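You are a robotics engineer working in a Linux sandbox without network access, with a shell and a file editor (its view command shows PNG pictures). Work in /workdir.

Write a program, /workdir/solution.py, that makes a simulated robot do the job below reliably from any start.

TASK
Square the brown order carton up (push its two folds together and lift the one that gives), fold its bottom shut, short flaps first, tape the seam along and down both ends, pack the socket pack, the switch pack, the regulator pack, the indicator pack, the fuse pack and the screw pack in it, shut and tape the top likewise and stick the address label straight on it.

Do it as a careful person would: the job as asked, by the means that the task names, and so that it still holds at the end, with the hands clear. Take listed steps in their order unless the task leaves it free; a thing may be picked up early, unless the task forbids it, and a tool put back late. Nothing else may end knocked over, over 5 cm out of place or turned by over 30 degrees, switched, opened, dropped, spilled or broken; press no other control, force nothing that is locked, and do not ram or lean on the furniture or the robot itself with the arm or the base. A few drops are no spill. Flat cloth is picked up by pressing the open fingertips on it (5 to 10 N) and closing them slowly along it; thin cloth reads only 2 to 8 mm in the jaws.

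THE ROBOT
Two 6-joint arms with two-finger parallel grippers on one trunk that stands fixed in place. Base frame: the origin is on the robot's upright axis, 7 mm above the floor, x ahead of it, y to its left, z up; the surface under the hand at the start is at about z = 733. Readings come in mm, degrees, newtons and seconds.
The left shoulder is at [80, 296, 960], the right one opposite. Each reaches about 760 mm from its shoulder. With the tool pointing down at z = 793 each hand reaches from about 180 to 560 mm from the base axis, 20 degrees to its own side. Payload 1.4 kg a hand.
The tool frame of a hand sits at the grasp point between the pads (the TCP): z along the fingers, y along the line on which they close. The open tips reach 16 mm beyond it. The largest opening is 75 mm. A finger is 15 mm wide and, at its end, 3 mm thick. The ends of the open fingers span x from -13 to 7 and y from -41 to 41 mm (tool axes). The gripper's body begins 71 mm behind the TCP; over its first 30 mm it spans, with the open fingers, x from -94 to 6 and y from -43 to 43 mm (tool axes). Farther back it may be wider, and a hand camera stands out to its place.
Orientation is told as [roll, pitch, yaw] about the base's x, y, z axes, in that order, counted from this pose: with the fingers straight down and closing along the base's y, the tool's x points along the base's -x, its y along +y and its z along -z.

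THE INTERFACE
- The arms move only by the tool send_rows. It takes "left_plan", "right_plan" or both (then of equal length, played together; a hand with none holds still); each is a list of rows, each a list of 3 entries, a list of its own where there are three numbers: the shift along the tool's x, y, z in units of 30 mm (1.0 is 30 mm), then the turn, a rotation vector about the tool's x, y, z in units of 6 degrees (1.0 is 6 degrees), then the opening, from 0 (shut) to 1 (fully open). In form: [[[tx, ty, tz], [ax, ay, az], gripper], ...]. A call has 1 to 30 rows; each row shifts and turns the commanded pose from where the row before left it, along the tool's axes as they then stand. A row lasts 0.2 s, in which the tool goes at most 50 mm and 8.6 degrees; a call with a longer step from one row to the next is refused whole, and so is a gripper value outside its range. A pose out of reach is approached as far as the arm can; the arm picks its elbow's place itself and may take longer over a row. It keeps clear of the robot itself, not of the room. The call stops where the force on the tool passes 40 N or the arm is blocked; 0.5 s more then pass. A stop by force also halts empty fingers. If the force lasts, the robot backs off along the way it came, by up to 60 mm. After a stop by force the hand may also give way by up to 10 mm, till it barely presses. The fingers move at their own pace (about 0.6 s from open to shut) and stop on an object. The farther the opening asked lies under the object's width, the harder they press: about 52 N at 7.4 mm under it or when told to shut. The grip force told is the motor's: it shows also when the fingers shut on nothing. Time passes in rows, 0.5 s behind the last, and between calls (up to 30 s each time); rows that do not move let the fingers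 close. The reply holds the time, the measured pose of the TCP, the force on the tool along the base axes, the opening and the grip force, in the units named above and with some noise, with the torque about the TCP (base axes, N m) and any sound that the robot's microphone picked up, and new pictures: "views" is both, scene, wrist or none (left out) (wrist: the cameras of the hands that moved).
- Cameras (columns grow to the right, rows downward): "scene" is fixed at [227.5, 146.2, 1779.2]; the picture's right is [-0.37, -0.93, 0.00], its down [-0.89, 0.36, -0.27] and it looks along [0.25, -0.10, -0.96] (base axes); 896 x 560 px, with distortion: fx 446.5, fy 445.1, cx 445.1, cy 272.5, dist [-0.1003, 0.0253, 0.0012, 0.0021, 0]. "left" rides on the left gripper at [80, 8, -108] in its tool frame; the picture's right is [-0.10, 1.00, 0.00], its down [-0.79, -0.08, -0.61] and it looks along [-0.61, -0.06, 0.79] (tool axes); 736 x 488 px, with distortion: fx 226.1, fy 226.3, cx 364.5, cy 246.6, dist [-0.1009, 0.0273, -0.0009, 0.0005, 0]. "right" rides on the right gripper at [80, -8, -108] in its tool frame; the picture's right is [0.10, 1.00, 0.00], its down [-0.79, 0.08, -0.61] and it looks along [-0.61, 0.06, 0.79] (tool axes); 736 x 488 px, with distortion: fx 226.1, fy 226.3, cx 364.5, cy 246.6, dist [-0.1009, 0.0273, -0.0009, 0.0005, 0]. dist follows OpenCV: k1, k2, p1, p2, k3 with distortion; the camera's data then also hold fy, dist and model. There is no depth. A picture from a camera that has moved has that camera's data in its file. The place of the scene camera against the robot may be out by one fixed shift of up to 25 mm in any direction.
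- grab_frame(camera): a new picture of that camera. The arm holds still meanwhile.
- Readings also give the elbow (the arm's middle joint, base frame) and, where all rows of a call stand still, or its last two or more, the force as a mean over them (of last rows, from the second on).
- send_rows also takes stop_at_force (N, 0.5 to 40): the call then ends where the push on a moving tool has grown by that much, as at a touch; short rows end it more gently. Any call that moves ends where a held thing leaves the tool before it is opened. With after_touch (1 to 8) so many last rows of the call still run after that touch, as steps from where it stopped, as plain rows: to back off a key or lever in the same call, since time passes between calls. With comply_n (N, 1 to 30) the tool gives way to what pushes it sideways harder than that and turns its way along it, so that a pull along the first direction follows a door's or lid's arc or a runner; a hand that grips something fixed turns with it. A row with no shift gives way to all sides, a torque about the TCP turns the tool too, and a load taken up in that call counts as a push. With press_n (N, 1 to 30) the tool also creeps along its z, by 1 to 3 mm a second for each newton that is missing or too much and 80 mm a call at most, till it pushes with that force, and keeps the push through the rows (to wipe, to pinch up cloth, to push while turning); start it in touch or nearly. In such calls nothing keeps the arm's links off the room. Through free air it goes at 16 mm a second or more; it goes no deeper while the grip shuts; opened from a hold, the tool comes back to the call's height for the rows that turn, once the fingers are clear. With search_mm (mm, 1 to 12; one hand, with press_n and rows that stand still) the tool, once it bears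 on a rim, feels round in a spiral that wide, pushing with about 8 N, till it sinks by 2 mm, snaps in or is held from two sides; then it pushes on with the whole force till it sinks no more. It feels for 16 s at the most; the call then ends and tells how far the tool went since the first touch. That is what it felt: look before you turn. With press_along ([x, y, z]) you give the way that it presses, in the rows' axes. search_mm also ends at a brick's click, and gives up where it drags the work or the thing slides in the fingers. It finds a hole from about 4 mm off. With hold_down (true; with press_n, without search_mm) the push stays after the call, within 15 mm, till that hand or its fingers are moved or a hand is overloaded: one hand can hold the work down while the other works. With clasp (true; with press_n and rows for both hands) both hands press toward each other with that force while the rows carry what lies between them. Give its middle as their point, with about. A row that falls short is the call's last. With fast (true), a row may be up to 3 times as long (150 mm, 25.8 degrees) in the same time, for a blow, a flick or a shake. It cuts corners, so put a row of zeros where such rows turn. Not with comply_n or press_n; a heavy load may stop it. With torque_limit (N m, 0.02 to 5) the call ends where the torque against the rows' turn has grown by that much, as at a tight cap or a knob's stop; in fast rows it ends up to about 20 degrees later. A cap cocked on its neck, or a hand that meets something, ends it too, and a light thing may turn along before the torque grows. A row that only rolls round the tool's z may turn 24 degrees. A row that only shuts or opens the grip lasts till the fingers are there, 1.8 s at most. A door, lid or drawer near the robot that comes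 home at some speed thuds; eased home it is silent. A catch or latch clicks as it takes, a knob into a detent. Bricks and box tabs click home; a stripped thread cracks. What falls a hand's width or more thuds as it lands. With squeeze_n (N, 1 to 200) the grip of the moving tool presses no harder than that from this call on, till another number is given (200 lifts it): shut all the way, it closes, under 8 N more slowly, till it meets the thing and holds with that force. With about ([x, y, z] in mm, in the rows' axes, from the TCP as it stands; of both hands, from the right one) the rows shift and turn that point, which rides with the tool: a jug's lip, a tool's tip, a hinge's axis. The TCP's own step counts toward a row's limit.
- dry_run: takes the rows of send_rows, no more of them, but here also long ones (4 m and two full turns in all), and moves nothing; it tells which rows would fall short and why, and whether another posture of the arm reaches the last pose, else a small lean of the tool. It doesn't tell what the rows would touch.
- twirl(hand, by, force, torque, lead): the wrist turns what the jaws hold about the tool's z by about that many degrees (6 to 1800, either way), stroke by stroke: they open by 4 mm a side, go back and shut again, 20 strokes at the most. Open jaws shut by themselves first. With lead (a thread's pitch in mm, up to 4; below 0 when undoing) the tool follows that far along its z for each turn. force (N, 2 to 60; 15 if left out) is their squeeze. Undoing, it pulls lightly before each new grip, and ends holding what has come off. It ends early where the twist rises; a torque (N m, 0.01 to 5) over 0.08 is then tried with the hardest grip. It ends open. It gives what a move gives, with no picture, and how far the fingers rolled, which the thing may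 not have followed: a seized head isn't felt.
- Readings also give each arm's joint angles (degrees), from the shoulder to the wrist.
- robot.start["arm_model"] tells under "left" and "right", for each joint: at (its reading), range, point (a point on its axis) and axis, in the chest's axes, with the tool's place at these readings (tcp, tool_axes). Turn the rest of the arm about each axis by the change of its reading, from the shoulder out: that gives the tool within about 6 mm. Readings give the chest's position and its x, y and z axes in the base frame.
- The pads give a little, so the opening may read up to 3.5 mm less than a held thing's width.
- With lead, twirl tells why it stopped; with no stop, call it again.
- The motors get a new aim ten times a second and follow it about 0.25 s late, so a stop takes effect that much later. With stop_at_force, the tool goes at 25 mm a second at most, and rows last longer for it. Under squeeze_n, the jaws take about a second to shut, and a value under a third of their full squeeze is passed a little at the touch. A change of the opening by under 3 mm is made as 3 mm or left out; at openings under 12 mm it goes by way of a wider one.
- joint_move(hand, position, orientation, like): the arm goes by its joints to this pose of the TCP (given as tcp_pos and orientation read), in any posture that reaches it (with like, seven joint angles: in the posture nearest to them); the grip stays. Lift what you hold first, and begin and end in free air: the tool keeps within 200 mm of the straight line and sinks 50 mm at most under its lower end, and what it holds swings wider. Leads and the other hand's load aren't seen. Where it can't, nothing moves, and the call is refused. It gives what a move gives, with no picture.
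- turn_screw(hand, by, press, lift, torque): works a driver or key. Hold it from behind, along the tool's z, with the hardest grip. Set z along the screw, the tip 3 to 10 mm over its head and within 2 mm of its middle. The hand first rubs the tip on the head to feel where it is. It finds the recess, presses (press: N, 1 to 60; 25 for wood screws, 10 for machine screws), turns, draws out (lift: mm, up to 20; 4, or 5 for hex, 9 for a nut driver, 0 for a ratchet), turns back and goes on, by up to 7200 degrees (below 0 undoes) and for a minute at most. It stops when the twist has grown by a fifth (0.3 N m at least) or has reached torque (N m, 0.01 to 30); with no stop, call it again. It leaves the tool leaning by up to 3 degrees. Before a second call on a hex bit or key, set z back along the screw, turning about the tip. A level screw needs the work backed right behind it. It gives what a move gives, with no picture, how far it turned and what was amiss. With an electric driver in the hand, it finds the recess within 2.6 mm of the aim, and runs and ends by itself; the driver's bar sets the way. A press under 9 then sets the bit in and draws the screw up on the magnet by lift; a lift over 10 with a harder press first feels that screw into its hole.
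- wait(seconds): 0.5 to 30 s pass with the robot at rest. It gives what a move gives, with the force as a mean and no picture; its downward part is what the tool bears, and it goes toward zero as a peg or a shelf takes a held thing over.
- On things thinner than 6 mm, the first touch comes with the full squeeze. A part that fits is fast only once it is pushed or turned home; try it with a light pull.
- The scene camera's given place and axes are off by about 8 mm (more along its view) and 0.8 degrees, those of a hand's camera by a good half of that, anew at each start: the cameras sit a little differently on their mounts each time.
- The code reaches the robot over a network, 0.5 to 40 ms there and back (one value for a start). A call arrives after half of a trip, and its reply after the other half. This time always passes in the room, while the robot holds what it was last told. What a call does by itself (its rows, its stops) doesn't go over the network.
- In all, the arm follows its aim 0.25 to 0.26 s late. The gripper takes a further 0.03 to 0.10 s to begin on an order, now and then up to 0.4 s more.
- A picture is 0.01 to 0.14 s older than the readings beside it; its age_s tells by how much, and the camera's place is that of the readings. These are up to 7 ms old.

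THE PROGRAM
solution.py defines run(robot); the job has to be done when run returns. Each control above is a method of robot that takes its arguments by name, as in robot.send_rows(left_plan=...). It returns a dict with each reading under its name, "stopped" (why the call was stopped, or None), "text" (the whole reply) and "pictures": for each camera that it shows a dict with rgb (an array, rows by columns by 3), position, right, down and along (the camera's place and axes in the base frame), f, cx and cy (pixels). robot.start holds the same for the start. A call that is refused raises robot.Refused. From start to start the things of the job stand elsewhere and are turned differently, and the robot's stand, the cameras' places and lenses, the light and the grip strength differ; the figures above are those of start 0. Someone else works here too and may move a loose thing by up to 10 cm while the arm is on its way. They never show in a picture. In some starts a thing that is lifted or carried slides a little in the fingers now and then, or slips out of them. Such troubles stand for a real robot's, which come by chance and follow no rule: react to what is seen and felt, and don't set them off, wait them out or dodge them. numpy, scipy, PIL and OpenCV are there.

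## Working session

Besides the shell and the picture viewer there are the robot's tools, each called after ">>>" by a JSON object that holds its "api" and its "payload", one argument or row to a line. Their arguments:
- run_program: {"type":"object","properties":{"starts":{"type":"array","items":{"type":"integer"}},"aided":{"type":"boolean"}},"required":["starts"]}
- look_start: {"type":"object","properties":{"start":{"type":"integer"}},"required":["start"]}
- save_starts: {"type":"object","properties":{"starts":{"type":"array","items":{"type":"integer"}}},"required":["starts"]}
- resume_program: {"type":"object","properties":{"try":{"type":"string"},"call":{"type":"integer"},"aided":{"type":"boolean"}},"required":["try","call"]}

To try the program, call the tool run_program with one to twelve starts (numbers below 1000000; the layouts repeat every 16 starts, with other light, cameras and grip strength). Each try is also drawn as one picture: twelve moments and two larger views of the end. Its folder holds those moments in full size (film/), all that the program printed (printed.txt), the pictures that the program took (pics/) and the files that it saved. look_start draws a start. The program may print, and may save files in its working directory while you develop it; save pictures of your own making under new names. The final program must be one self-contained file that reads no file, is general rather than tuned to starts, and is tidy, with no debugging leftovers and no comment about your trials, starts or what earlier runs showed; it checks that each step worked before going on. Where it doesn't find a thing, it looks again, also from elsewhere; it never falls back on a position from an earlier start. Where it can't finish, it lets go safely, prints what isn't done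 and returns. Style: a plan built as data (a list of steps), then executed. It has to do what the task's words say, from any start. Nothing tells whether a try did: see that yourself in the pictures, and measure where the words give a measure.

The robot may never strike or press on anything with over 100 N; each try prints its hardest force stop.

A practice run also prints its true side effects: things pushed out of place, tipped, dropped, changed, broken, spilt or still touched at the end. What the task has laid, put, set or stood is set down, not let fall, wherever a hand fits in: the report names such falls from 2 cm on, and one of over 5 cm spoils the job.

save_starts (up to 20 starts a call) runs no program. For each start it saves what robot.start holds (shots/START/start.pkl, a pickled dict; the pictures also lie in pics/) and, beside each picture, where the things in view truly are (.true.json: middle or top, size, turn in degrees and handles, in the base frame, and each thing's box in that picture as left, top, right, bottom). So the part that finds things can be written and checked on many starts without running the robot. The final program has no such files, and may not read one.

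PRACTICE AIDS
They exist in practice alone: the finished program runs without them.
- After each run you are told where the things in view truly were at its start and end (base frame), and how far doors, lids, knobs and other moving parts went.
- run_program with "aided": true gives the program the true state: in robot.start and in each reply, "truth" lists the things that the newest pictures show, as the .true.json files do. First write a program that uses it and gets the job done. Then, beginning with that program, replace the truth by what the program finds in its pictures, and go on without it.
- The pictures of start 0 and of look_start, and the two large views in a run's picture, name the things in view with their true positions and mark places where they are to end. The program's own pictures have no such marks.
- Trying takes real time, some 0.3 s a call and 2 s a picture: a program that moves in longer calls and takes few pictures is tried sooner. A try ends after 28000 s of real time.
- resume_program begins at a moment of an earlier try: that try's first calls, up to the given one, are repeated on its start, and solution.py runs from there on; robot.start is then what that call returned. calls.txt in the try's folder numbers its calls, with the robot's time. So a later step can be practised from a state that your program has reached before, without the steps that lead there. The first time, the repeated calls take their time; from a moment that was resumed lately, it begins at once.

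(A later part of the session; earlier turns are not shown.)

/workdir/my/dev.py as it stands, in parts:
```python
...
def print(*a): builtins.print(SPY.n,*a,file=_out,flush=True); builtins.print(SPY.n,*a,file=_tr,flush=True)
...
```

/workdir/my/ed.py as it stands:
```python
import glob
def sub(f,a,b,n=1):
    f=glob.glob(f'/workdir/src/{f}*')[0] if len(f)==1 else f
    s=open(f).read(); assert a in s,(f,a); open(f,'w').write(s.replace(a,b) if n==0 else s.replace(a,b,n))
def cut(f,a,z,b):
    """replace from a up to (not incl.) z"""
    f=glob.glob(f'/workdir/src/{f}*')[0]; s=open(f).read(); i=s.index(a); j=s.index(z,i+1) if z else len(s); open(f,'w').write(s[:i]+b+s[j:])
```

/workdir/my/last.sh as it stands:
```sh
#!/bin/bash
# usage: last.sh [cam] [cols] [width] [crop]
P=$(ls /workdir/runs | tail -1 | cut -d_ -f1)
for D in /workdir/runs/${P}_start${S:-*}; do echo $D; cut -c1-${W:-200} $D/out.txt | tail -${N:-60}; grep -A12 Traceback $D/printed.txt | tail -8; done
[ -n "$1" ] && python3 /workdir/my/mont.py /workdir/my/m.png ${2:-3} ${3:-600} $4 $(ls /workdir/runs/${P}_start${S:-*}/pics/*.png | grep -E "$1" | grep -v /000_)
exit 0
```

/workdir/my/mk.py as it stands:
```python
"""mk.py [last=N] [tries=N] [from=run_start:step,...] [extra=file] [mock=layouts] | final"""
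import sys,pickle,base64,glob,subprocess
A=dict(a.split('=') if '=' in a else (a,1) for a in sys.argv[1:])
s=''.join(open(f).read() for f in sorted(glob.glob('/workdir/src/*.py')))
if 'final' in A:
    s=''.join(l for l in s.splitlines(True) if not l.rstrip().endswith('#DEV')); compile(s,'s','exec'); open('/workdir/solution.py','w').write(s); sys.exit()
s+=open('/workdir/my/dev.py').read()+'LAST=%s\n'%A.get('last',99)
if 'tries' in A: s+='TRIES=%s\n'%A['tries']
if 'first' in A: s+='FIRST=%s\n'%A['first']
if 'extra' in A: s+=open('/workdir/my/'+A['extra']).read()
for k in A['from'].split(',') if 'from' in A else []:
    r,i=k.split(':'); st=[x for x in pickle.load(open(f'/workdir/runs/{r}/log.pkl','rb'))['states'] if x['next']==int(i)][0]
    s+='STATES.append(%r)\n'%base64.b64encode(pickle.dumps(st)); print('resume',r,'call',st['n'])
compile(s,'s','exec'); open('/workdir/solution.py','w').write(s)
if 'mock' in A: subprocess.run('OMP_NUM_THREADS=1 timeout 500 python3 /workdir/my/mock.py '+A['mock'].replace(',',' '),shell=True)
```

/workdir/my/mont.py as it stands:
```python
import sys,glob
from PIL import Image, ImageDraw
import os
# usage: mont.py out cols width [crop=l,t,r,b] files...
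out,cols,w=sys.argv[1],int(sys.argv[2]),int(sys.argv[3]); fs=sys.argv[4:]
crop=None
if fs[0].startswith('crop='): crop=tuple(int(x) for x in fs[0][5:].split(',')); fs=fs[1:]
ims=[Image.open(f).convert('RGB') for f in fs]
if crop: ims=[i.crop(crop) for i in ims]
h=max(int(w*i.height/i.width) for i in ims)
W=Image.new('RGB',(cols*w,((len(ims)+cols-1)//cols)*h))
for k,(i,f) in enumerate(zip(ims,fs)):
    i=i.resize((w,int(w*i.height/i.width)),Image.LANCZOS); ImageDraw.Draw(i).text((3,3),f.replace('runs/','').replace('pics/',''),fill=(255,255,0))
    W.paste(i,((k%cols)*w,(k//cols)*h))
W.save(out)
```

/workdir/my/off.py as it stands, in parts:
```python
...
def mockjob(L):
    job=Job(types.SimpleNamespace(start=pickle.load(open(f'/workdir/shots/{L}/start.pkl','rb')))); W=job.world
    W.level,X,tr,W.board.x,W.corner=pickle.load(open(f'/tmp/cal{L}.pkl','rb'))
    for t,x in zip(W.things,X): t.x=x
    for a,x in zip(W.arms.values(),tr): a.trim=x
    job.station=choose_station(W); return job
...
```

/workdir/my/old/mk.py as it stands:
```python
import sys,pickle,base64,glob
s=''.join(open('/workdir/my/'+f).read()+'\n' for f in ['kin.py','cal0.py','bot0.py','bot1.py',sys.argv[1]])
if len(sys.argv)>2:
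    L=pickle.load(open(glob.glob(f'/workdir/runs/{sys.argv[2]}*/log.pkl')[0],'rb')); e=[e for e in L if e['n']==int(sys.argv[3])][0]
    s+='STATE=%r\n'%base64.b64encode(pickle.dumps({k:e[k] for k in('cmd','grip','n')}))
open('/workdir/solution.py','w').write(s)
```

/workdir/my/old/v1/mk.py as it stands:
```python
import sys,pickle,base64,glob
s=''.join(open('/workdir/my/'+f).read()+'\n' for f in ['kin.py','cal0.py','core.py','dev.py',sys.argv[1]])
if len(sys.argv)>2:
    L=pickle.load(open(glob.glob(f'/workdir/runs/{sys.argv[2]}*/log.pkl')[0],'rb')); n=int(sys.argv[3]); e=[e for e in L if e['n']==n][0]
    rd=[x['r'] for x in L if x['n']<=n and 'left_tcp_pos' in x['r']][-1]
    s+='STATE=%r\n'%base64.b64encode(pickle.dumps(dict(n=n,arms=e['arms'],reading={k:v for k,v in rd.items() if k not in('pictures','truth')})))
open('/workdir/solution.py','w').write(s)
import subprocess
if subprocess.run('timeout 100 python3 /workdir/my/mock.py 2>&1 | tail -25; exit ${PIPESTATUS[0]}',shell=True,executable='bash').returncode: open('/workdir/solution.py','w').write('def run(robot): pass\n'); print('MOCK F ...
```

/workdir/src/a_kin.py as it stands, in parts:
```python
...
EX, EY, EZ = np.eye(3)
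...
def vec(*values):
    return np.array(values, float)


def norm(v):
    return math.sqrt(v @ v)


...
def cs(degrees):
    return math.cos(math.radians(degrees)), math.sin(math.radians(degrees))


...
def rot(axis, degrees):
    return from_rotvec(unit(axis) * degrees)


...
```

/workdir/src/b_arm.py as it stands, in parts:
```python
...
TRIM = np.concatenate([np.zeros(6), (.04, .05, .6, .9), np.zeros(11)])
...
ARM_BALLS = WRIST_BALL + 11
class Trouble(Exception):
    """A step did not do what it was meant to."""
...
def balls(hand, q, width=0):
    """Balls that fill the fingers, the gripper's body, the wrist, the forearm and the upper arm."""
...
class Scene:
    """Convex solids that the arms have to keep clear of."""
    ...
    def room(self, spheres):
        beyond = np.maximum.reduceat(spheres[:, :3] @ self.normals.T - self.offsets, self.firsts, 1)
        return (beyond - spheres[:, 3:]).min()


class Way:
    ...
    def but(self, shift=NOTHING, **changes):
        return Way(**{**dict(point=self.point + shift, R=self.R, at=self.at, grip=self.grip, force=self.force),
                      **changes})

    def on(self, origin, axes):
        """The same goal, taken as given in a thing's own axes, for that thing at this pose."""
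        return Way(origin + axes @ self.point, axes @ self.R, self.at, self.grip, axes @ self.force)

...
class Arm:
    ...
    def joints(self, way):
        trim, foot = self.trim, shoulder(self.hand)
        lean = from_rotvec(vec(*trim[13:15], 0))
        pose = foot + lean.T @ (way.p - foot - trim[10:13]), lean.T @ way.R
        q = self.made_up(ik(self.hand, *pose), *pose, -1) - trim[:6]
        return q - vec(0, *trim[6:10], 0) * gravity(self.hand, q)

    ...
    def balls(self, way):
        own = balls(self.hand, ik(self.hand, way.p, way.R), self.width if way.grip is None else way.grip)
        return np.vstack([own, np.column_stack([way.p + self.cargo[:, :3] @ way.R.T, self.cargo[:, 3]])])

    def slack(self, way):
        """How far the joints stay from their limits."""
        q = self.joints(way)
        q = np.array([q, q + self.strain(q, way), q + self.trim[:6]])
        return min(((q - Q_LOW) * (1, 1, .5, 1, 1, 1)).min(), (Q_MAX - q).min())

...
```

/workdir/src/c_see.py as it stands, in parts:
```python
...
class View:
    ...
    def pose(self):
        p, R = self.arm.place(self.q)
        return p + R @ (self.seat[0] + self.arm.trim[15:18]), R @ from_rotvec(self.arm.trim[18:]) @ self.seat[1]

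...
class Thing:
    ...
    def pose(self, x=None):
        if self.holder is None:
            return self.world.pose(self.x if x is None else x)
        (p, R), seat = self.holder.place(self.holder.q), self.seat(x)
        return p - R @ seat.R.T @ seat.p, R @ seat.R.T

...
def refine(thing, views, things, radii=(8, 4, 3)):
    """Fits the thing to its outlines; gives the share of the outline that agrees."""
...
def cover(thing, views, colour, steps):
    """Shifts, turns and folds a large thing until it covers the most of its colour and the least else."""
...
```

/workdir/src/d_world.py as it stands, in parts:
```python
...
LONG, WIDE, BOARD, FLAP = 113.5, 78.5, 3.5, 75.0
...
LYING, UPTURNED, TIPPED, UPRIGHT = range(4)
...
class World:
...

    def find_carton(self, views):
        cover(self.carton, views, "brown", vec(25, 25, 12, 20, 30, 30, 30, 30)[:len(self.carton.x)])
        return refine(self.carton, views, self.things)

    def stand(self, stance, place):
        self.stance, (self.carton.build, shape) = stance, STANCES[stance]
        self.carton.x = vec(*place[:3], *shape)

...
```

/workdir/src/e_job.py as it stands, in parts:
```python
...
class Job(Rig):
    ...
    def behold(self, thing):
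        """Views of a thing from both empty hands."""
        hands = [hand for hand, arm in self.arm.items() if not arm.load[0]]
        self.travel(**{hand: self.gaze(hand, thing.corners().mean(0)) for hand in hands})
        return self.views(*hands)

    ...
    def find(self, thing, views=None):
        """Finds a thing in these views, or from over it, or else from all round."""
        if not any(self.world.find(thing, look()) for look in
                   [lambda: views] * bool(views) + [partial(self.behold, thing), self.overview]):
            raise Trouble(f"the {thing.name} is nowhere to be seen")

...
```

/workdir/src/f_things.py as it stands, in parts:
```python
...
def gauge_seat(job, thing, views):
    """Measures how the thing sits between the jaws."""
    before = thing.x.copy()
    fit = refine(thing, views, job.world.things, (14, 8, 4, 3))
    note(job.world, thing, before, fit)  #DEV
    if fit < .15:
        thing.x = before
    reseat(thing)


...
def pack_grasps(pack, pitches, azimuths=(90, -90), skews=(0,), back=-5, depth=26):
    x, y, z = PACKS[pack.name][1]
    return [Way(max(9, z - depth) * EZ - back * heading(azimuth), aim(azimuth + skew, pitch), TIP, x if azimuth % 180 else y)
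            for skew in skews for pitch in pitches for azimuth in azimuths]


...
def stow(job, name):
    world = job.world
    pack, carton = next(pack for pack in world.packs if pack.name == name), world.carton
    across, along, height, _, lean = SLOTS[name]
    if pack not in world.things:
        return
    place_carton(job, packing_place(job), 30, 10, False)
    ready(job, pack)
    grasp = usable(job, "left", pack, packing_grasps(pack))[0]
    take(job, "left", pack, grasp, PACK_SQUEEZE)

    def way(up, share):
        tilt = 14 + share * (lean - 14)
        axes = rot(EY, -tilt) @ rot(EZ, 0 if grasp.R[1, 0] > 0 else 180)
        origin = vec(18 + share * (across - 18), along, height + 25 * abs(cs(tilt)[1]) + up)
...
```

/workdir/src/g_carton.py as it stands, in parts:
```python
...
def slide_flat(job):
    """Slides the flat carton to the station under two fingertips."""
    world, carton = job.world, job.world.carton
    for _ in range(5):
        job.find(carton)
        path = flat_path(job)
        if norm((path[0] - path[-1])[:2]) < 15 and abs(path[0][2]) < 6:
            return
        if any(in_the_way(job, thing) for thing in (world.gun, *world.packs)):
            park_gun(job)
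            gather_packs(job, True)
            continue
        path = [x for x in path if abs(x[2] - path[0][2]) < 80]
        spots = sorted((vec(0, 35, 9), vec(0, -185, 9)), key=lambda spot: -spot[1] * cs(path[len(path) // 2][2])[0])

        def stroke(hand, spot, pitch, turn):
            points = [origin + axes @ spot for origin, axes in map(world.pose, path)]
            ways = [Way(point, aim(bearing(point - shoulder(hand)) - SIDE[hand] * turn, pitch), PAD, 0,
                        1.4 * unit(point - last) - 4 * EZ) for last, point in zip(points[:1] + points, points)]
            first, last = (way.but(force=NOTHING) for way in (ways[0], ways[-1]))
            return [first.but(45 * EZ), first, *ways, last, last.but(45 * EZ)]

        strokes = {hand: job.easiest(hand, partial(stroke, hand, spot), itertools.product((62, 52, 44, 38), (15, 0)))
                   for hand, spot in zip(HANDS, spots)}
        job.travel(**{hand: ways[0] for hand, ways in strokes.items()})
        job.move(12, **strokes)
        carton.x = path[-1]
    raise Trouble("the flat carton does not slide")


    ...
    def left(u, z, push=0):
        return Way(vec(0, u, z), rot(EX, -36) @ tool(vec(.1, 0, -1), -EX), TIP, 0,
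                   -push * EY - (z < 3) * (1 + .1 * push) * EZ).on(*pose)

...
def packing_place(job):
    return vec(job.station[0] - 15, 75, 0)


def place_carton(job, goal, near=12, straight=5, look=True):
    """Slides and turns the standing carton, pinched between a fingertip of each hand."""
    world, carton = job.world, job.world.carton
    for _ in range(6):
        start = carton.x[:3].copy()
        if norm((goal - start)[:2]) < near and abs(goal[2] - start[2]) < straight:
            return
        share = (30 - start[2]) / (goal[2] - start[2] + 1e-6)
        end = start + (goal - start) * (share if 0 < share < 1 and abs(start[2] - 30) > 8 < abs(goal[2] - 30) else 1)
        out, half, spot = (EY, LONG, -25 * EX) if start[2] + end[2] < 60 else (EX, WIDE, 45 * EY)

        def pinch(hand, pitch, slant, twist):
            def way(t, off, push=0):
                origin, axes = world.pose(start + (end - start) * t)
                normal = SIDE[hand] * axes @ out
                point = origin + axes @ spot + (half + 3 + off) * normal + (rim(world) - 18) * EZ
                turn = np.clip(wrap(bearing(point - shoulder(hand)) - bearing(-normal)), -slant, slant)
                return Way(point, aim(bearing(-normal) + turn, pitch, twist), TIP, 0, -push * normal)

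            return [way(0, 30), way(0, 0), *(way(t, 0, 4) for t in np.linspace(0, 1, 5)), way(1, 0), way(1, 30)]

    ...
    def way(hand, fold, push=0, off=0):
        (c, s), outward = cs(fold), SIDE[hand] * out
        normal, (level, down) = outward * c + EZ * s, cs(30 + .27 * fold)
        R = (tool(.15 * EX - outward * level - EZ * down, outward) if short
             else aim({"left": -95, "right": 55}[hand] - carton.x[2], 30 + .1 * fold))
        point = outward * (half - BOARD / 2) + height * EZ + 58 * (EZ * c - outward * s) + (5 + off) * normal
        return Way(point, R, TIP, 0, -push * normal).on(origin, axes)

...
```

View /workdir/my/m.png

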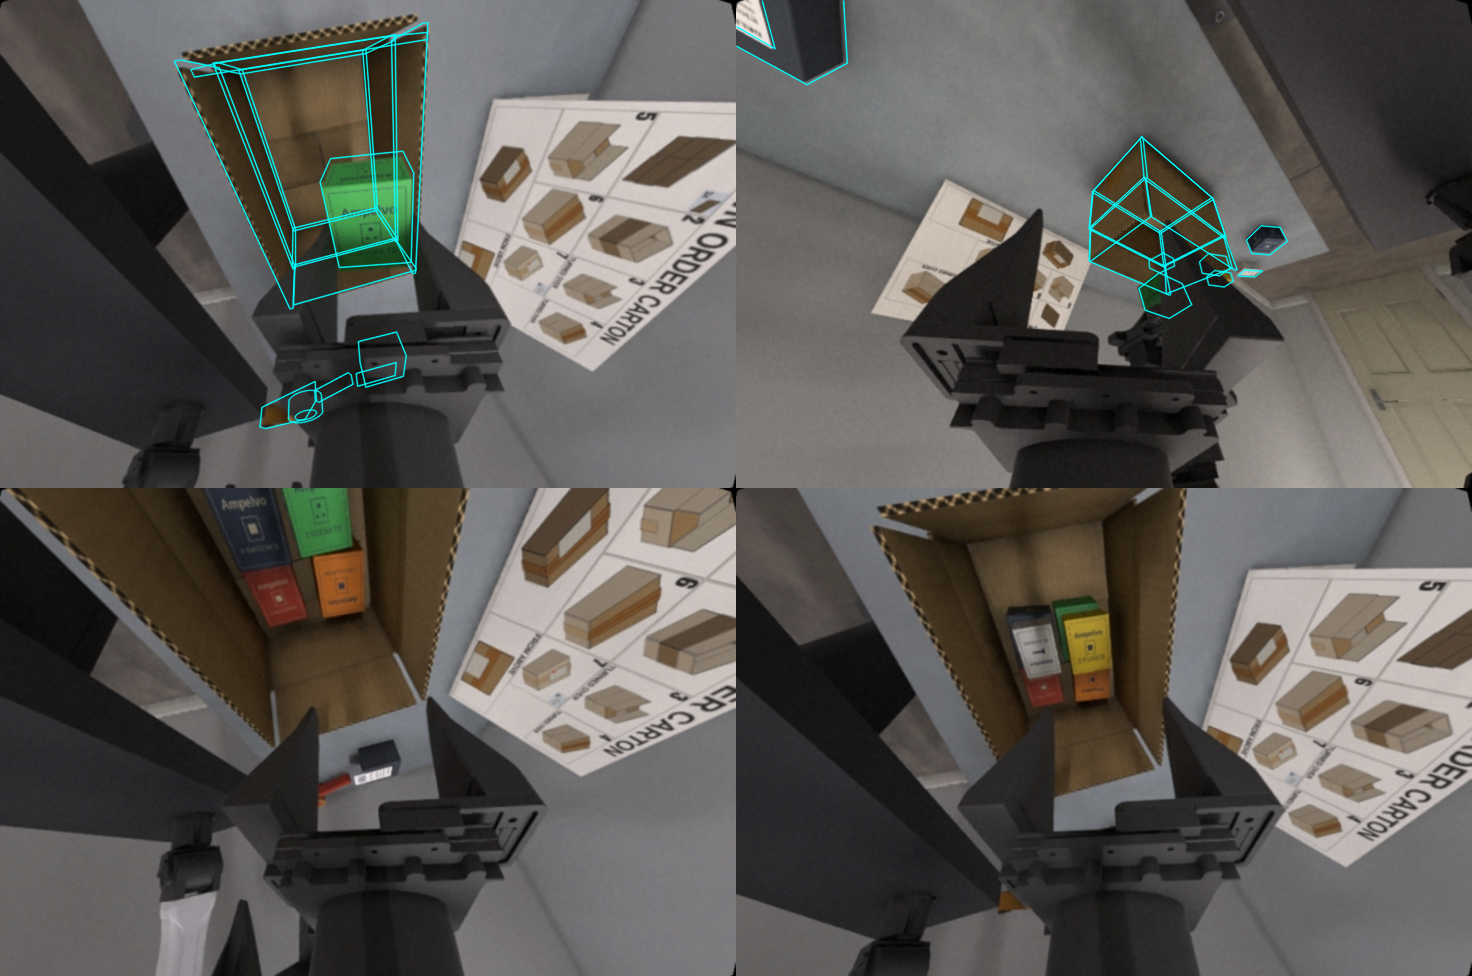

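```bash
cd /workdir; cat src/c_see.py
```

```text
# ---------------------------------------------------------------- seeing

def colours(shift=0.0, card=.4):
    """Lowest and highest hue, saturation and brightness (the table's is 1), for the packs' shift of hue
    and the carton's saturation."""
    return {"brown": ((20, .55 * card, .22), (46, card + .25, 9)),
            "green": ((90, .28, .15), (150, 1, 9)),
            "yellow": ((39 + shift / 2, 1.1 * card, .18), (64, 1, 9)),
            "orange": ((11 + shift, 1.22 * card, .16), (32 + shift, 1, 9)),
            "red": ((-24, .38, .15), (11 + shift, 1, 9)),
            "navy": ((185, .11, .1), (245, .7, 1)),
            "scarlet": ((-22, .3, .15), (15, 1, 9)),
            "amber": ((17, card + .1, .15), (42, 1, 9))}


def lookup(image, pixels):
    pixels = pixels.astype(np.float32)
    return cv2.remap(image, pixels[..., 0], pixels[..., 1], cv2.INTER_LINEAR) / np.float32(255)


def hue_image(rgb):
    hsv = cv2.cvtColor(rgb.astype(np.float32), cv2.COLOR_RGB2HSV)
    hsv[..., 0] = (hsv[..., 0] + 40) % 360 - 40
    return hsv


def own_hand(width):
    """Solids, in the tool's axes, that cover the gripper as its own camera sees it."""
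    parts = [block(-98, 10, -56, 56, -110, -62), block(-80, -6, -40, 40, -260, -110)]
    for side in (1, -1):
        inner = width / 2 - 2
        parts.append(np.array([block(-90, 10, inner, inner + 46, -70, 0)[0],
                               block(-9, 10, inner, inner + 9, 0, 19)[1]]) * (1, side, 1))
    return parts


class View:
    """A hand camera's picture, free of distortion, whose place follows the arm's trim."""

    def __init__(self, picture, arm, other):
        self.arm, self.q = arm, arm.q
        p, R = arm.told
        self.seat = (R.T @ (picture["position"] - p),
                     R.T @ np.array([picture[axis] for axis in ("right", "down", "along")]).T)
        self.focus, self.middle = vec(picture["f"], picture.get("fy", picture["f"])), vec(picture["cx"], picture["cy"])
        lens = np.vstack([np.column_stack([np.diag(self.focus), self.middle]), EZ])
        raw = cv2.undistort(picture["rgb"], lens, vec(*picture.get("dist", np.zeros(5))))
        self.rgb = cv2.GaussianBlur(raw, (0, 0), .6)
        self.free = self.unblocked(raw.any(-1), other)

    def pose(self):
        p, R = self.arm.place(self.q)
        return p + R @ (self.seat[0] + self.arm.trim[15:18]), R @ from_rotvec(self.arm.trim[18:]) @ self.seat[1]

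    def rays(self, pixels):
        """Unit rays in the camera's axes."""
        rays = np.concatenate([(pixels - self.middle) / self.focus, np.ones((*pixels.shape[:-1], 1))], -1)
        return rays / np.linalg.norm(rays, axis=-1, keepdims=True)

    def project(self, points):
        eye, axes = self.pose()
        local = (points - eye) @ axes
        return local[..., :2] / np.maximum(local[..., 2:], .1) * self.focus + self.middle

    def unblocked(self, filled, other):
        """The part of the picture that neither hand nor arm hides."""
        height, width = filled.shape
        rays = self.rays(np.stack(np.meshgrid(np.arange(1.5, width, 4), np.arange(1.5, height, 4)), -1))
        hidden = np.zeros(rays.shape[:2], bool)
        for solid in own_hand(self.arm.width):
            hidden |= pierced(faces(solid), self.seat[0] + self.arm.trim[15:18], rays @ self.seat[1].T)
        eye, axes = self.pose()
        own, others = (arm.balls(arm.posture(arm.q))[:ARM_BALLS] for arm in (self.arm, other))
        for *centre, radius in (*others, *own[WRIST_BALL:]):
            local = (centre - eye) @ axes
            hidden |= rays @ local > math.sqrt(max(0, local @ local - (radius + 10) ** 2))
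        shown = cv2.resize((~hidden).astype(np.uint8), (width, height)) & filled
        return 255 * cv2.erode(shown, np.ones((5, 5)))

    def tint(self):
        """The colour cast, from the many grey pixels."""
        pixels = self.rgb[::4, ::4].reshape(-1, 3)
        logs = np.log(pixels[(pixels.max(1) < 245) & (pixels.min(1) > 25)])
        return np.exp(np.median(logs - logs.mean(1, keepdims=True), 0))

    def balance(self, grey, limits):
        self.grey = grey
        hsv = hue_image(self.rgb / 255 / grey)
        self.mask = {colour: cv2.inRange(hsv, *span) & self.free for colour, span in limits.items()}
        self.mask["white"] = (np.clip(160 * (hsv[..., 2] * (1 - hsv[..., 1]) - .3), 0, 255)).astype(np.uint8) & self.free


class Thing:
    """Something made of coloured prisms. On the table, x is its place, its turn and whatever else shapes it;
    in a hand, x is how far it has slid and turned between the jaws."""

    def __init__(self, name, world, build, x=NOTHING, weight=(0, NOTHING), bulk=()):
        self.name, self.world, self.build, self.x = name, world, build, np.array(x, float)
        self.weight, self.bulk = weight, np.array(bulk, float)
        self.holder = self.grasp = self.source = None

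    def seat(self, x=None):
        """The tool's pose in the thing's own axes."""
        x = self.x if x is None else x
        return Way(self.grasp.p + self.grasp.R @ (x[0], 0, x[1]), self.grasp.R @ rot(EY, x[2]))

    def pose(self, x=None):
        if self.holder is None:
            return self.world.pose(self.x if x is None else x)
        (p, R), seat = self.holder.place(self.holder.q), self.seat(x)
        return p - R @ seat.R.T @ seat.p, R @ seat.R.T

    def parts(self, x=None):
        x = self.x if x is None else x
        origin, axes = self.pose(x)
        return [(colour, origin + solid @ axes.T) for colour, solid in self.build(*x[3:])]

    def corners(self, x=None):
        return np.vstack([solid.reshape(-1, 3) for _, solid in self.parts(x)])


def outline(solid, eye):
    """The pairs of corners that bound a prism as seen from the eye, each pair in the same sense."""
    normals, offsets = faces(solid)
    front, n = normals @ eye > offsets, solid.shape[1]
    rays = solid.reshape(-1, 3) - eye
    return [(a, b) if cross(rays[a], rays[b]) @ rays.mean(0) < 0 else (b, a) for i in range(n)
            for a, b, other in ((i, (i + 1) % n, n), (n + i, n + (i + 1) % n, n + 1), (i, n + i, (i - 1) % n))
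            if front[i] != front[other]]


def edges(view, thing, things, radius):
    """Where the thing's outline truly runs: the two corners of each edge and a ray that touches it.
    Also gives the number of outline points that were in sight."""
    eye, found, first, tried = view.pose()[0], [np.zeros((0, 5))], 0, 0
    parts = thing.parts()
    hiding = [faces(solid) for other in things if other is not thing for _, solid in other.parts()]
    for colour, solid in parts:
        corners, start = solid.reshape(-1, 3), first
        first += len(corners)
        spots = [(i, j, t) for i, j in outline(solid, eye) for length in [norm(corners[i] - corners[j])] if length > 8
                 for t in np.linspace(0, 1, int(length / (5 + length / 30)) + 2)[1:-1]]
        if not colour or not spots:
            continue
        i, j, t = map(np.array, zip(*spots))
        along = corners[j] - corners[i]
        points = corners[i] + t[:, None] * along
        outward = np.cross(along, points - eye)
        outward *= (np.sign(((points - corners.mean(0)) * outward).sum(1)) / np.linalg.norm(outward, axis=1))[:, None]
        pixels = view.project(points)
        keep = lookup(view.free, pixels[None])[0] > .5
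        if not keep.any():
            continue
        for planes in hiding + [faces(other) for shade, other in parts if shade and other is not solid]:
            keep &= ~pierced(planes, eye, points + 2 * outward - eye)
        tried += keep.sum()
        normals = (view.project(points + along * 1e-3) - pixels)[:, ::-1] * (1, -1)
        normals *= (np.sign(((view.project(points + outward) - pixels) * normals).sum(1))
                    / (np.linalg.norm(normals, axis=1) + 1e-12))[:, None]
        scale = np.clip(np.linalg.norm(points - eye, axis=1, keepdims=True) / 226, .25, 1)
        good, true = crossings(view, colour, pixels, normals, round(radius / scale.mean()))
        found.append(np.column_stack([start + i, start + j, scale * view.rays(true)])[keep & good])
    found = np.vstack(found)
    return (found[:, 0].astype(int), found[:, 1].astype(int), found[:, 2:]), tried


def crossings(view, colour, pixels, normals, radius):
    """Along each normal: whether the colour gives way to something grey, and exactly where."""
    steps = np.arange(-radius - 4, radius + 4.1, .5)
    lines = pixels[:, None] + steps[:, None] * normals[:, None]
    total = np.cumsum(lookup(view.mask[colour], lines), 1)
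    drop = (2 * total[:, 8:-8] - total[:, 2:-14] - total[:, 14:-2]) / 6 * (1 - .004 * abs(steps[8:-8]))
    near = np.take_along_axis(lines, (drop.argmax(1)[:, None] + np.arange(1, 16))[..., None], 1)
    shades = lookup(view.rgb, near) / view.grey
    inside, outside = shades[:, :3].mean(1), shades[:, -3:].mean(1) + 1e-6
    good = (drop.max(1) > (.08 if colour == "white" else .7)) & (lookup(view.free, near).min(1) > .5)
    telling = inside - outside
    telling -= .95 * outside * ((telling * outside).sum(1) / (outside ** 2).sum(1))[:, None]
    share = np.einsum("nkc,nc->nk", shades[:, 2:-2] - outside[:, None], telling)
    share = np.clip(share / (((inside - outside) * telling).sum(1)[:, None] + 1e-9), 0, 1)
    return good & (outside.min(1) > .68 * outside.max(1)), near[:, 2] + normals * (share.sum(1)[:, None] / 2 - .25)


def misses(pose, corners, match):
    """How far the matched rays pass outside their edges: in pixels or, from close by, in millimetres."""
    (eye, axes), (i, j, rays) = pose, match
    normals = np.cross(corners[i] - eye, corners[j] - eye)
    return 226 * (normals * (rays @ axes.T)).sum(1) / np.linalg.norm(normals, axis=1)


def refine(thing, views, things, radii=(8, 4, 3)):
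    """Fits the thing to its outlines; gives the share of the outline that agrees."""
    start, spread = thing.x.copy(), vec(15, 15, 10, 5, 5, 5, 5, 5)[:len(thing.x)]
    for radius in radii:
        found = [(view.pose(), *edges(view, thing, things, radius)) for view in views]

        def residuals(x):
            corners = thing.corners(x)
            return np.concatenate([misses(pose, corners, match) for pose, match, _ in found])

        thing.x, r = solve(residuals, thing.x, spread, max(.8, radius / 5), centre=start)
    return float(np.exp(-r * r / 3).sum() / (15 + sum(tried for *_, tried in found)))


def cover(thing, views, colour, steps):
    """Shifts, turns and folds a large thing until it covers the most of its colour and the least else."""
    worth = [cv2.resize(2 * view.mask[colour].astype(np.float32) - view.free, None, fx=.25, fy=.25,
                        interpolation=cv2.INTER_AREA) / 255 for view in views]
    start = thing.x.copy()

    def score(x):
        solids, total = np.array([solid.reshape(-1, 3) for _, solid in thing.parts(x)]), 0
        for view, chart in zip(views, worth):
            shadow = np.zeros(chart.shape, np.uint8)
            for pixels in np.clip(4 * view.project(solids) - 6, -1e4, 1e4).astype(np.int32):
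                cv2.fillConvexPoly(shadow, cv2.convexHull(pixels), 1, shift=4)
            total += chart[shadow > 0].sum()
        return total - 15 * (abs(x - start) / steps).sum()

    best = score(start)
    for scale in (1, 1, 1, 1, 1, .5, .5, .5, .25, .25, .12):
        for step in scale * np.vstack([np.diag(steps), -np.diag(steps)]):
            value = score(thing.x + step)
            if value > best:
                best, thing.x = value, thing.x + step
    return best


CELL = 4
GRID = np.stack(np.meshgrid(np.arange(40, 960, CELL), np.arange(-840, 960, CELL), 0, indexing="ij"), -1)[:, :, 0]


def paint(chart, points, value, origin=GRID[0, 0]):
    """Fills the hull of some points on a chart of the table."""
    cells = (points.reshape(-1, 3) - origin)[:, 1::-1] / CELL
    cv2.fillConvexPoly(chart, cv2.convexHull((16 * cells).astype(np.int32)), value, shift=4)


def gaps(shapes):
    """A function that tells how far points lie from the nearest of these shapes, seen from above."""
    chart = np.ones(GRID.shape[:2], np.uint8)
    for shape in shapes:
        paint(chart, shape, 0)
    chart = CELL * cv2.distanceTransform(chart, cv2.DIST_L2, 5)

    def gap(points):
        cells = np.clip(np.rint((points - GRID[0, 0])[..., :2] / CELL).astype(int), 0, np.array(chart.shape) - 1)
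        return chart[cells[..., 0], cells[..., 1]]

    return gap


def overhead(views, colour, z):
    """For each cell of a level plane, the share of the views that show the colour there."""
    seen, count, points = 0, .02, (GRID + z * EZ).astype(np.float32)
    for view in views:
        pixels, sight = view.project(points), view.pose()[0] - points
        weight = np.maximum(sight[..., 2], 0) ** 2 / np.einsum("ijk,ijk->ij", sight, sight)
        seen, count = seen + weight * lookup(view.mask[colour], pixels), count + weight * lookup(view.free, pixels)
    return (seen / count).astype(np.float32)


def search(thing, views, layers, yaws, allowed, count=3):
    """The places and turns at which the thing best matches the views, seen at a height for each colour."""
    charts = {colour: overhead(views, colour, z) for colour, z in layers.items()}
    charts = {colour: np.maximum(chart, np.percentile(chart, 70)) for colour, chart in charts.items()}
    parts, scores = thing.build(*thing.x[3:]), []
    half = int(max(np.linalg.norm(solid[..., :2], axis=-1).max() for _, solid in parts) / CELL) + 5
    for yaw in yaws:
        score = 0
        for colour, chart in charts.items():
            inside, whole = np.zeros((2, 2 * half + 1, 2 * half + 1), np.uint8)
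            for shade, solid in parts:
                for image, value in ((whole, 1), (inside, int(shade == colour))):
                    paint(image, solid @ rot(EZ, yaw).T, value, -half * CELL)
            around = cv2.dilate(whole, cv2.getStructuringElement(cv2.MORPH_ELLIPSE, (7, 7))) - inside
            score = score + cv2.filter2D(chart, -1, inside / inside.sum() - around / around.sum())
        scores.append(score * allowed)
    best, turn, places = np.max(scores, 0), np.argmax(scores, 0), []
    for _ in range(count):
        cell = np.unravel_index(best.argmax(), best.shape)
        places.append((float(best[cell]), vec(*GRID[cell][:2], yaws[turn[cell]])))
        best[np.linalg.norm(GRID - GRID[cell], axis=-1) < 30] = 0
    return [place for score, place in places if score >= .6 * places[0][0]]


def landmark(views, colour):
    """A small patch of one colour that many views agree on: its place, and each view's ray to it."""
    blobs = []
    for view in views:
        count, labels, stats, middles = cv2.connectedComponentsWithStats(view.mask[colour])
        cut = np.unique(labels[cv2.erode(view.free, np.ones((5, 5)), borderValue=0) < 1])
        eye, axes = view.pose()
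        for k in range(1, count):
            ray = view.rays(middles[k])
            far = (eye[2] - 760) / max(-(axes @ ray)[2], .02)
            if k not in cut and stats[k, 4] > 40 and 25 < far * math.sqrt(stats[k, 4] * ray[2] ** 3) / 226 < 130:
                blobs.append((view, ray, eye, axes @ ray, eye + far * axes @ ray))
    options = [(point, [(view, ray) for view, ray, eye, way, _ in blobs if unit(point - eye) @ way > cs(10)[0]])
               for *_, point in blobs]
    return max(options, key=lambda option: len({id(view) for view, _ in option[1]}), default=(NOTHING, []))
```

```bash
cd /workdir/my; python3 - <<'E'
from ed import *
sub('c','''def refine(thing, views, things, radii=(8, 4, 3)):
    """Fits the thing to its outlines; gives the share of the outline that agrees."""
    start, spread = thing.x.copy(), vec(15, 15, 10, 5, 5, 5, 5, 5)[:len(thing.x)]''','''def refine(thing, views, things, radii=(8, 4, 3), spread=vec(15, 15, 10)):
    """Fits the thing to its outlines; gives the share of the outline that agrees."""
    start = thing.x.copy()''')
sub('c','''        for step in scale * np.vstack([np.diag(steps), -np.diag(steps)]):''','''        for step in scale * np.vstack([sign * np.diag(steps)[steps > 1] for sign in (1, -1)]):''')
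sub('d','''    def find_carton(self, views):
        cover(self.carton, views, "brown", vec(25, 25, 12, 20, 30, 30, 30, 30)[:len(self.carton.x)])
        return refine(self.carton, views, self.things)''','''    def find_carton(self, views, flaps=()):
        """Fits the carton's place, turn and squareness, and the folds of these flaps."""
        steps = vec(25, 25, 12, 20 if self.stance == LYING else 4, *(30 if i in flaps else .01 for i in range(4, 8)))
        steps = steps[:len(self.carton.x)]
        cover(self.carton, views, "brown", steps)
        return refine(self.carton, views, self.things, spread=vec(15, 15, 10, *steps[3:] / 5))''')
sub('f','''(14, 8, 4, 3))''','''(14, 8, 4, 3), vec(6, 6, 5))''')
sub('g','''    job.find(carton)
    if carton.x[first:first + 2].min() < (65 if short else 35):
        raise Trouble("a flap sprang back")
''','''    if least_fold(job, first) < (65 if short else 35):
        raise Trouble("a flap sprang back")


def least_fold(job, first):
    """Looks how far a pair of flaps is folded."""
    carton = job.world.carton
    views = job.behold(carton)
    job.world.find_carton(views, (first, first + 1))
    carton.x[4:] = np.minimum(carton.x[4:], 90)
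    job.find(carton, views)
    return carton.x[first:first + 2].min()
''')
sub('g','''    job.find(carton)
    if carton.x[6:].min() < 75 or not cut:''','''    if least_fold(job, 6) < 75 or not cut:''')
sub('g','''    for _ in range(6):
        start = carton.x[:3].copy()
        if norm((goal - start)[:2]) < near and abs(goal[2] - start[2]) < straight:
            return
''','''    grip, lag = 4 + .7 * len(set(world.packs) - set(world.things)), 0
    for _ in range(6):
        start = carton.x[:3].copy()
        if norm((goal - start)[:2]) < near and abs(goal[2] - start[2]) < straight:
            return
''')
sub('g','''        out, half, spot = (EY, LONG''','''        end[2] += lag * (lag * (end[2] - start[2]) > 0)
        out, half, spot = (EY, LONG''')
sub('g','way(t, 0, 4)','way(t, 0, grip)')
sub('g','''        job.find(carton)
    raise Trouble("the carton does not go to its place")''','''        job.find(carton)
        lag = np.clip(end[2] - carton.x[2], -10, 10)
    raise Trouble("the carton does not go to its place")''')
sub('g','near=12, straight=5, look=True','near=12, straight=5')
sub('f','30, 10, False)','30, 10)')
E
python3 mk.py last=29 tries=1 from=075_start9:23
```

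```text
resume 075_start9 call 418
```

>>> {"api": "resume_program", "payload": {
  "try": "075_start9",
  "call": 418,
  "aided": true
}}

```text
start 9: the program ran to its end; ended at 1103 s after 54 calls; force stops 0; side effects: none; picture: runs/076_start9/film.png
truly, at the start (base frame, mm): brown order carton middle [393.0, 2.0, 735.0], turned -93.0 degrees; socket pack middle [305.0, 208.0, 755.0], turned -88.0 degrees; brown order carton inside top [346.0, 5.0, 811.0], turned -93.0 degrees; switch pack middle [317.0, 401.0, 755.0], turned 124.0 degrees; regulator pack middle [598.0, 79.0, 754.0], turned 57.0 degrees; indicator pack middle [490.0, 281.0, 747.0], turned 145.0 degrees; fuse pack middle [420.0, 174.0, 749.0], turned -61.0 degrees; screw pack middle [608.0, 161.0, 748.0], turned -24.0 degrees; address label middle [438.0, -506.0, 808.0], turned -93.0 degrees; brown order carton left bottom flap middle [308.0, 42.0, 741.0], turned to 0.0 degrees (shut 90.0, open 0.0); brown order carton left wall middle [395.0, 37.0, 741.0], turned to 2.0 degrees (shut 90.0, open 0.0); brown order carton back bottom flap middle [293.0, -142.0, 744.0], turned to 0.0 degrees (shut 90.0, open 0.0); brown order carton front bottom flap middle [302.0, 7.0, 735.0], turned to 0.0 degrees (shut 90.0, open 0.0); brown order carton left top flap middle [482.0, 32.0, 741.0], turned to 0.0 degrees (shut 90.0, open 0.0); brown order carton back wall middle [384.0, -148.0, 744.0], turned to 178.0 degrees (shut 90.0, open 0.0); brown order carton front top flap middle [484.0, -3.0, 735.0], turned to 0.0 degrees (shut 90.0, open 0.0)
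truly, at the end (base frame, mm): brown order carton middle [453.0, 68.0, 788.0], turned -28.0 degrees; fuse pack middle [430.0, 28.0, 799.0], turned 62.0 degrees; screw pack middle [398.0, -22.0, 797.0], turned -117.0 degrees; address label middle [438.0, -506.0, 808.0], turned -93.0 degrees
truly, parts that move: brown order carton left bottom flap turns from 90 (shut) to 0 (open) degrees: 0 at the start, 0 to 90.2 on the way, 89.7 at the end; brown order carton left wall turns from 90 (shut) to 0 (open) degrees: 2 at the start, 2 to 89 on the way, 89 at the end; brown order carton back bottom flap turns from 90 (shut) to 0 (open) degrees: 0 at the start, 0 to 90.3 on the way, 90 at the end; brown order carton front bottom flap turns from 90 (shut) to 0 (open) degrees: 0 at the start, 0 to 90.3 on the way, 90 at the end; brown order carton left top flap turns from 90 (shut) to 0 (open) degrees: 0 at the start, 0 to 139.1 on the way, 85.7 at the end; brown order carton back wall turns from 90 (shut) to 0 (open) degrees: 178 at the start, 91 to 178 on the way, 91 at the end; brown order carton front top flap turns from 90 (shut) to 0 (open) degrees: 0 at the start, 0 to 51.2 on the way, 27.5 at the end; brown order carton back top flap turns from 90 (shut) to 0 (open) degrees: 0.8 at the start, 0.5 to 18.2 on the way, 6.7 at the end
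```

```bash
cd /workdir/my; N=100 ./last.sh
```

```text
/workdir/runs/076_start9
418 resumed 0.0 [array([0, 0, -0]), array([0, 0, 0])]
418 == 23 turn the carton for the top seam t1005 real 0
422    see carton [431 -3 27 92 91 91 4 -3] d [7 -2 -3] 0.73 err [5 -6 0] lw88 bb90 lt84 rt82
424   !route right -8 (0, 2, 10, 1) [32, 67] [182 -204 1128]
426    see carton [413 -4 55 93 91 91 4 -3] d [-12 7 -5] 0.66 err [4 -2 0] lw88 bb90 lt84 rt82
428   !route right -8 (0, 2, 10, 1) [32, 67] [182 -204 1128]
430    see carton [417 -9 60 93 91 91 4 -3] d [-8 2 -2] 0.68 err [5 -2 1] lw88 bb90 lt84 rt82
430 == 24 fold the long top flaps t1056 real 38
462 fold the long top flaps: a flap does not give
472    see carton [420 -4 62 91 91 91 4 -3] d [3 5 2] 0.66 err [2 -1 0] 
472 FAILED
472 == end t1102 real 88
```

```bash
cd /workdir/my; grep fold ../runs/076_start9/trace.txt | cut -c1-100 | sed -n '2,22p'; grep " fold " ../runs/075_start9/trace.txt | cut -c1-100 | tail -5; grep " fold " ../runs/072_start9/trace.txt | cut -c1-100 | tail -9; ls old/v1
```

```text
433      fold 10.0 5.0 5.0 -1.9 4.0 lw88 bb90 fb90 bt7 lt84 rt82 ft10
434      fold 22.0 4.7 5.6 8.1 17.8 bb90 fb90 bt8 lt85 rt82 ft12
435      fold 22.0 5.9 8.3 5.7 15.9 bb90 fb90 bt9 lt85 rt82 ft15
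436      fold 22.0 6.8 10.7 4.0 12.6 bb90 fb90 bt11 lt85 rt82 ft17
437      fold 22.0 7.4 12.0 1.7 8.9 lw89 bb90 fb90 bt12 lt85 rt83 ft20
438      fold 22.0 7.7 12.0 0.9 8.4 lw89 bb90 fb90 bt13 lt85 rt83 ft21
439      fold 22.0 7.8 12.0 -0.7 7.7 lw89 bb90 fb90 bt13 lt85 rt83 ft22
440      fold 22.0 7.7 12.0 -1.7 7.2 lw89 bb90 fb90 bt14 lt86 rt83 ft23
441      fold 22.0 7.4 12.0 -1.5 6.6 lw89 bb90 fb90 bt14 lt86 rt83 ft23
442      fold 34.0 7.2 12.0 2.7 7.2 lw89 bb90 fb90 bt18 lt86 rt84 ft33
443      fold 34.0 7.6 12.0 1.9 7.2 lw89 bb90 fb90 bt18 lt86 rt84 ft34
444      fold 34.0 7.9 12.0 1.6 7.1 lw89 bb90 fb90 bt18 lt86 rt84 ft34
445      fold 34.0 8.1 12.0 0.7 6.8 lw89 bb90 fb90 bt18 lt87 rt84 ft35
446      fold 46.0 8.3 12.0 -0.1 215.0 lw89 bb90 fb90 bt7 lt88 rt86 ft48
447      fold 46.0 8.2 12.0 -0.3 215.8 lw89 bb90 fb90 bt7 lt88 rt86 ft48
448      fold 46.0 8.2 12.0 -0.3 215.8 lw89 bb90 fb90 bt7 lt88 rt86 ft48
449      fold 46.0 8.2 12.0 -0.2 216.2 lw89 bb90 fb90 bt7 lt88 rt86 ft48
450      fold 46.0 8.1 12.0 -0.2 216.5 lw89 bb90 fb90 bt7 lt88 rt86 ft48
451      fold 46.0 8.1 12.0 -0.3 216.5 lw89 bb90 fb90 bt7 lt88 rt86 ft48
452      fold 46.0 8.0 12.0 -0.3 216.5 lw89 bb90 fb90 bt7 lt88 rt86 ft48
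453      fold 46.0 8.0 12.0 -0.2 216.5 lw89 bb90 fb90 bt7 lt88 rt86 ft48
409      fold 94.0 4.3 4.0 -2.0 -1.7 lw88 lb90 rb90 lt96 rt96
410      fold 106.0 4.0 3.7 -3.6 -0.8 lw88 lb90 rb90 lt110 rt108
411      fold 118.0 3.4 3.6 -1.6 -0.6 lw88 lb90 rb90 lt121 rt121
412      fold 130.0 3.2 3.5 -1.5 -2.3 lw88 bb90 lb90 rb90 lt132 rt135
413      fold 138.0 3.0 3.2 -0.1 5.6 lw88 bb90 lb90 rb90 lt139 rt135
176      fold 10.0 5.0 5.0 -3.1 -2.6 lw87 bb11 lb93 rb94 fb13
177      fold 22.0 4.5 4.6 8.1 1.2 lw87 bb13 lb93 rb94 fb20
178      fold 22.0 5.7 4.8 5.2 0.2 lw87 bb15 lb93 rb94 fb21
179      fold 34.0 6.5 4.8 2.6 0.2 lw87 bb27 lb93 rb94 fb34
180      fold 46.0 6.9 4.8 4.7 0.8 lw87 bb37 lb93 rb94 fb45
181      fold 58.0 7.6 5.0 0.9 0.0 lw87 bb56 lb93 rb94 fb59
182      fold 70.0 7.8 5.0 -0.7 -2.3 lw87 bb73 lb93 rb94 fb74
183      fold 82.0 7.6 4.6 -6.2 0.2 lw87 bb90 lb93 rb94 fb83
184      fold 88.0 6.7 4.7 -0.2 2.6 lw87 bb90 lb93 rb94 fb87
an1.py
an10.py
an11.py
an12.py
an13.py
an14.py
an15.py
an16.py
an17.py
an18.py
an19.py
an2.py
an20.py
an21.py
an22.py
an23.py
an24.py
an3.py
an4.py
an5.py
an6.py
an6b.py
an7.py
an8.py
an9.py
bot0.py
bot1.py
core.py
dev.py
e0.py
e1.py
e10.py
e11.py
e12.py
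e13.py
e14.py
e15.py
e16.py
e17.py
e18.py
e19.py
e2.py
e20.py
e21.py
e22.py
e23.py
e24.py
e25.py
e26.py
e27.py
e28.py
e29.py
e3.py
e30.py
e31.py
e32.py
e4.py
e5.py
e6.py
e7.py
e8.py
e9.py
mk.py
mock.py
t1.py
t2.py
t3.py
t5.py
t6.py
t7.py
tp.py
```

```bash
cd /workdir/my; cat > s3.py <<'E'
from off import *
job=mockjob(9); W=job.world; W.stand(UPRIGHT,packing_place(job)); carton=W.carton; job.left.trim=TRIM.copy()
parts=[s for _,s in carton.parts()][1:]; S=Scene(parts); names='lw lf rw rf fw ff nw nf'.split()
def way(name,across,along,height,pitch,lean,az,back,depth=15,up=0):
    pack=next(p for p in W.packs if p.name.startswith(name)); g=pack_grasps(pack,[pitch],(az,),back=back,depth=depth)[0]
    return g.but(grip=g.grip+7).on(vec(across,along,height+25*abs(cs(lean)[1])+up),rot(EY,-lean)@rot(EZ,-90-az)).on(*carton.pose())
def ev(w):
    B=job.left.balls(w)[4:ARM_BALLS]; return min(S.room(B),2*job.left.slack(w))
def why(w):
    B=job.left.balls(w); return sorted((round(Scene([s]).room(B[j:j+1])),j,n) for j in range(4,ARM_BALLS) for s,n in zip(parts,names))[:4]
if __name__=='__main__':
  for a in (('socket',33,14,7,-90,-5),('socket',31,4,7,-90,-5),('socket',31,4,7,-90,7),('switch',-29,4,7,-90,-5),('switch',-29,14,7,-90,-5),('ind',30,-60,7,-90,7),('ind',30,-54,7,-90,7),('screw',-25,-58,7,-90,7),('fuse',30,-60,7,-90,7),('reg',31,0,49,-90,-5),('reg',31,0,49,0,-5),('reg',28,3,49,0,-5),('ind',-33,0,49,-90,-5),('screw',-29,0,49,-90,-5)):
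    e,p,l=max((ev(way(*a[:4],p,l,*a[4:]))-.1*abs(l),p,l) for p in range(56,100,3) for l in range(-21,22,3) if l*a[1]>=0)
    w=way(*a[:4],p,l,*a[4:]); print(a,p,l,round(ev(w)),why(w),job.left.joints(w))
  print(why(way('reg',33,-53,7,67,11,-90,7)))
E
timeout 500 python3 s3.py
```

```text
('socket', 33, 14, 7, -90, -5) 92 15 7 [(7, 17, 'lf'), (10, 6, 'ff'), (10, 6, 'fw'), (11, 4, 'ff')] [39 41 94 34 101 -52]
('socket', 31, 4, 7, -90, -5) 89 15 11 [(11, 17, 'lf'), (12, 6, 'ff'), (12, 6, 'fw'), (13, 4, 'ff')] [39 40 95 31 99 -52]
('socket', 31, 4, 7, -90, 7) 95 18 7 [(7, 20, 'rf'), (11, 19, 'nf'), (12, 17, 'lf'), (16, 6, 'ff')] [41 41 95 32 106 -50]
('switch', -29, 4, 7, -90, -5) 59 -9 4 [(4, 5, 'nf'), (4, 5, 'nw'), (4, 20, 'ff'), (5, 17, 'lf')] [26 36 102 34 58 -60]
('switch', -29, 14, 7, -90, -5) 65 -9 4 [(4, 5, 'nf'), (4, 5, 'nw'), (5, 18, 'lf'), (6, 7, 'nf')] [27 37 99 39 64 -60]
('ind', 30, -60, 7, -90, 7) 59 18 11 [(11, 17, 'lf'), (11, 17, 'lw'), (14, 4, 'ff'), (14, 4, 'fw')] [35 35 113 -2 74 -56]
('ind', 30, -54, 7, -90, 7) 65 18 11 [(11, 8, 'rf'), (11, 9, 'rf'), (11, 9, 'rw'), (13, 17, 'lf')] [36 36 110 4 80 -55]
('screw', -25, -58, 7, -90, 7) 65 -3 3 [(3, 5, 'nw'), (3, 7, 'nf'), (3, 7, 'nw'), (5, 9, 'nf')] [36 40 99 27 68 -51]
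('fuse', 30, -60, 7, -90, 7) 59 18 11 [(11, 17, 'lf'), (11, 17, 'lw'), (13, 9, 'nf'), (13, 9, 'nw')] [35 35 113 -1 74 -56]
('reg', 31, 0, 49, -90, -5) 89 15 12 [(12, 6, 'ff'), (12, 14, 'rf'), (12, 15, 'rf'), (13, 4, 'ff')] [40 37 91 39 99 -51]
('reg', 31, 0, 49, 0, -5) 89 18 12 [(12, 6, 'ff'), (12, 14, 'rf'), (12, 15, 'rf'), (13, 4, 'ff')] [41 35 95 35 101 -51]
('reg', 28, 3, 49, 0, -5) 89 18 11 [(11, 9, 'nf'), (12, 17, 'lf'), (15, 5, 'nf'), (15, 5, 'nw')] [41 34 96 34 101 -51]
('ind', -33, 0, 49, -90, -5) 89 -18 8 [(8, 20, 'ff'), (11, 7, 'nf'), (12, 14, 'rf'), (12, 15, 'rf')] [36 55 62 77 79 -56]
('screw', -29, 0, 49, -90, -5) 89 -15 12 [(12, 14, 'rf'), (12, 15, 'rf'), (14, 8, 'rf'), (14, 9, 'rf')] [36 53 65 73 80 -55]
[(3, 4, 'ff'), (3, 4, 'fw'), (5, 6, 'ff'), (5, 6, 'fw')]
```

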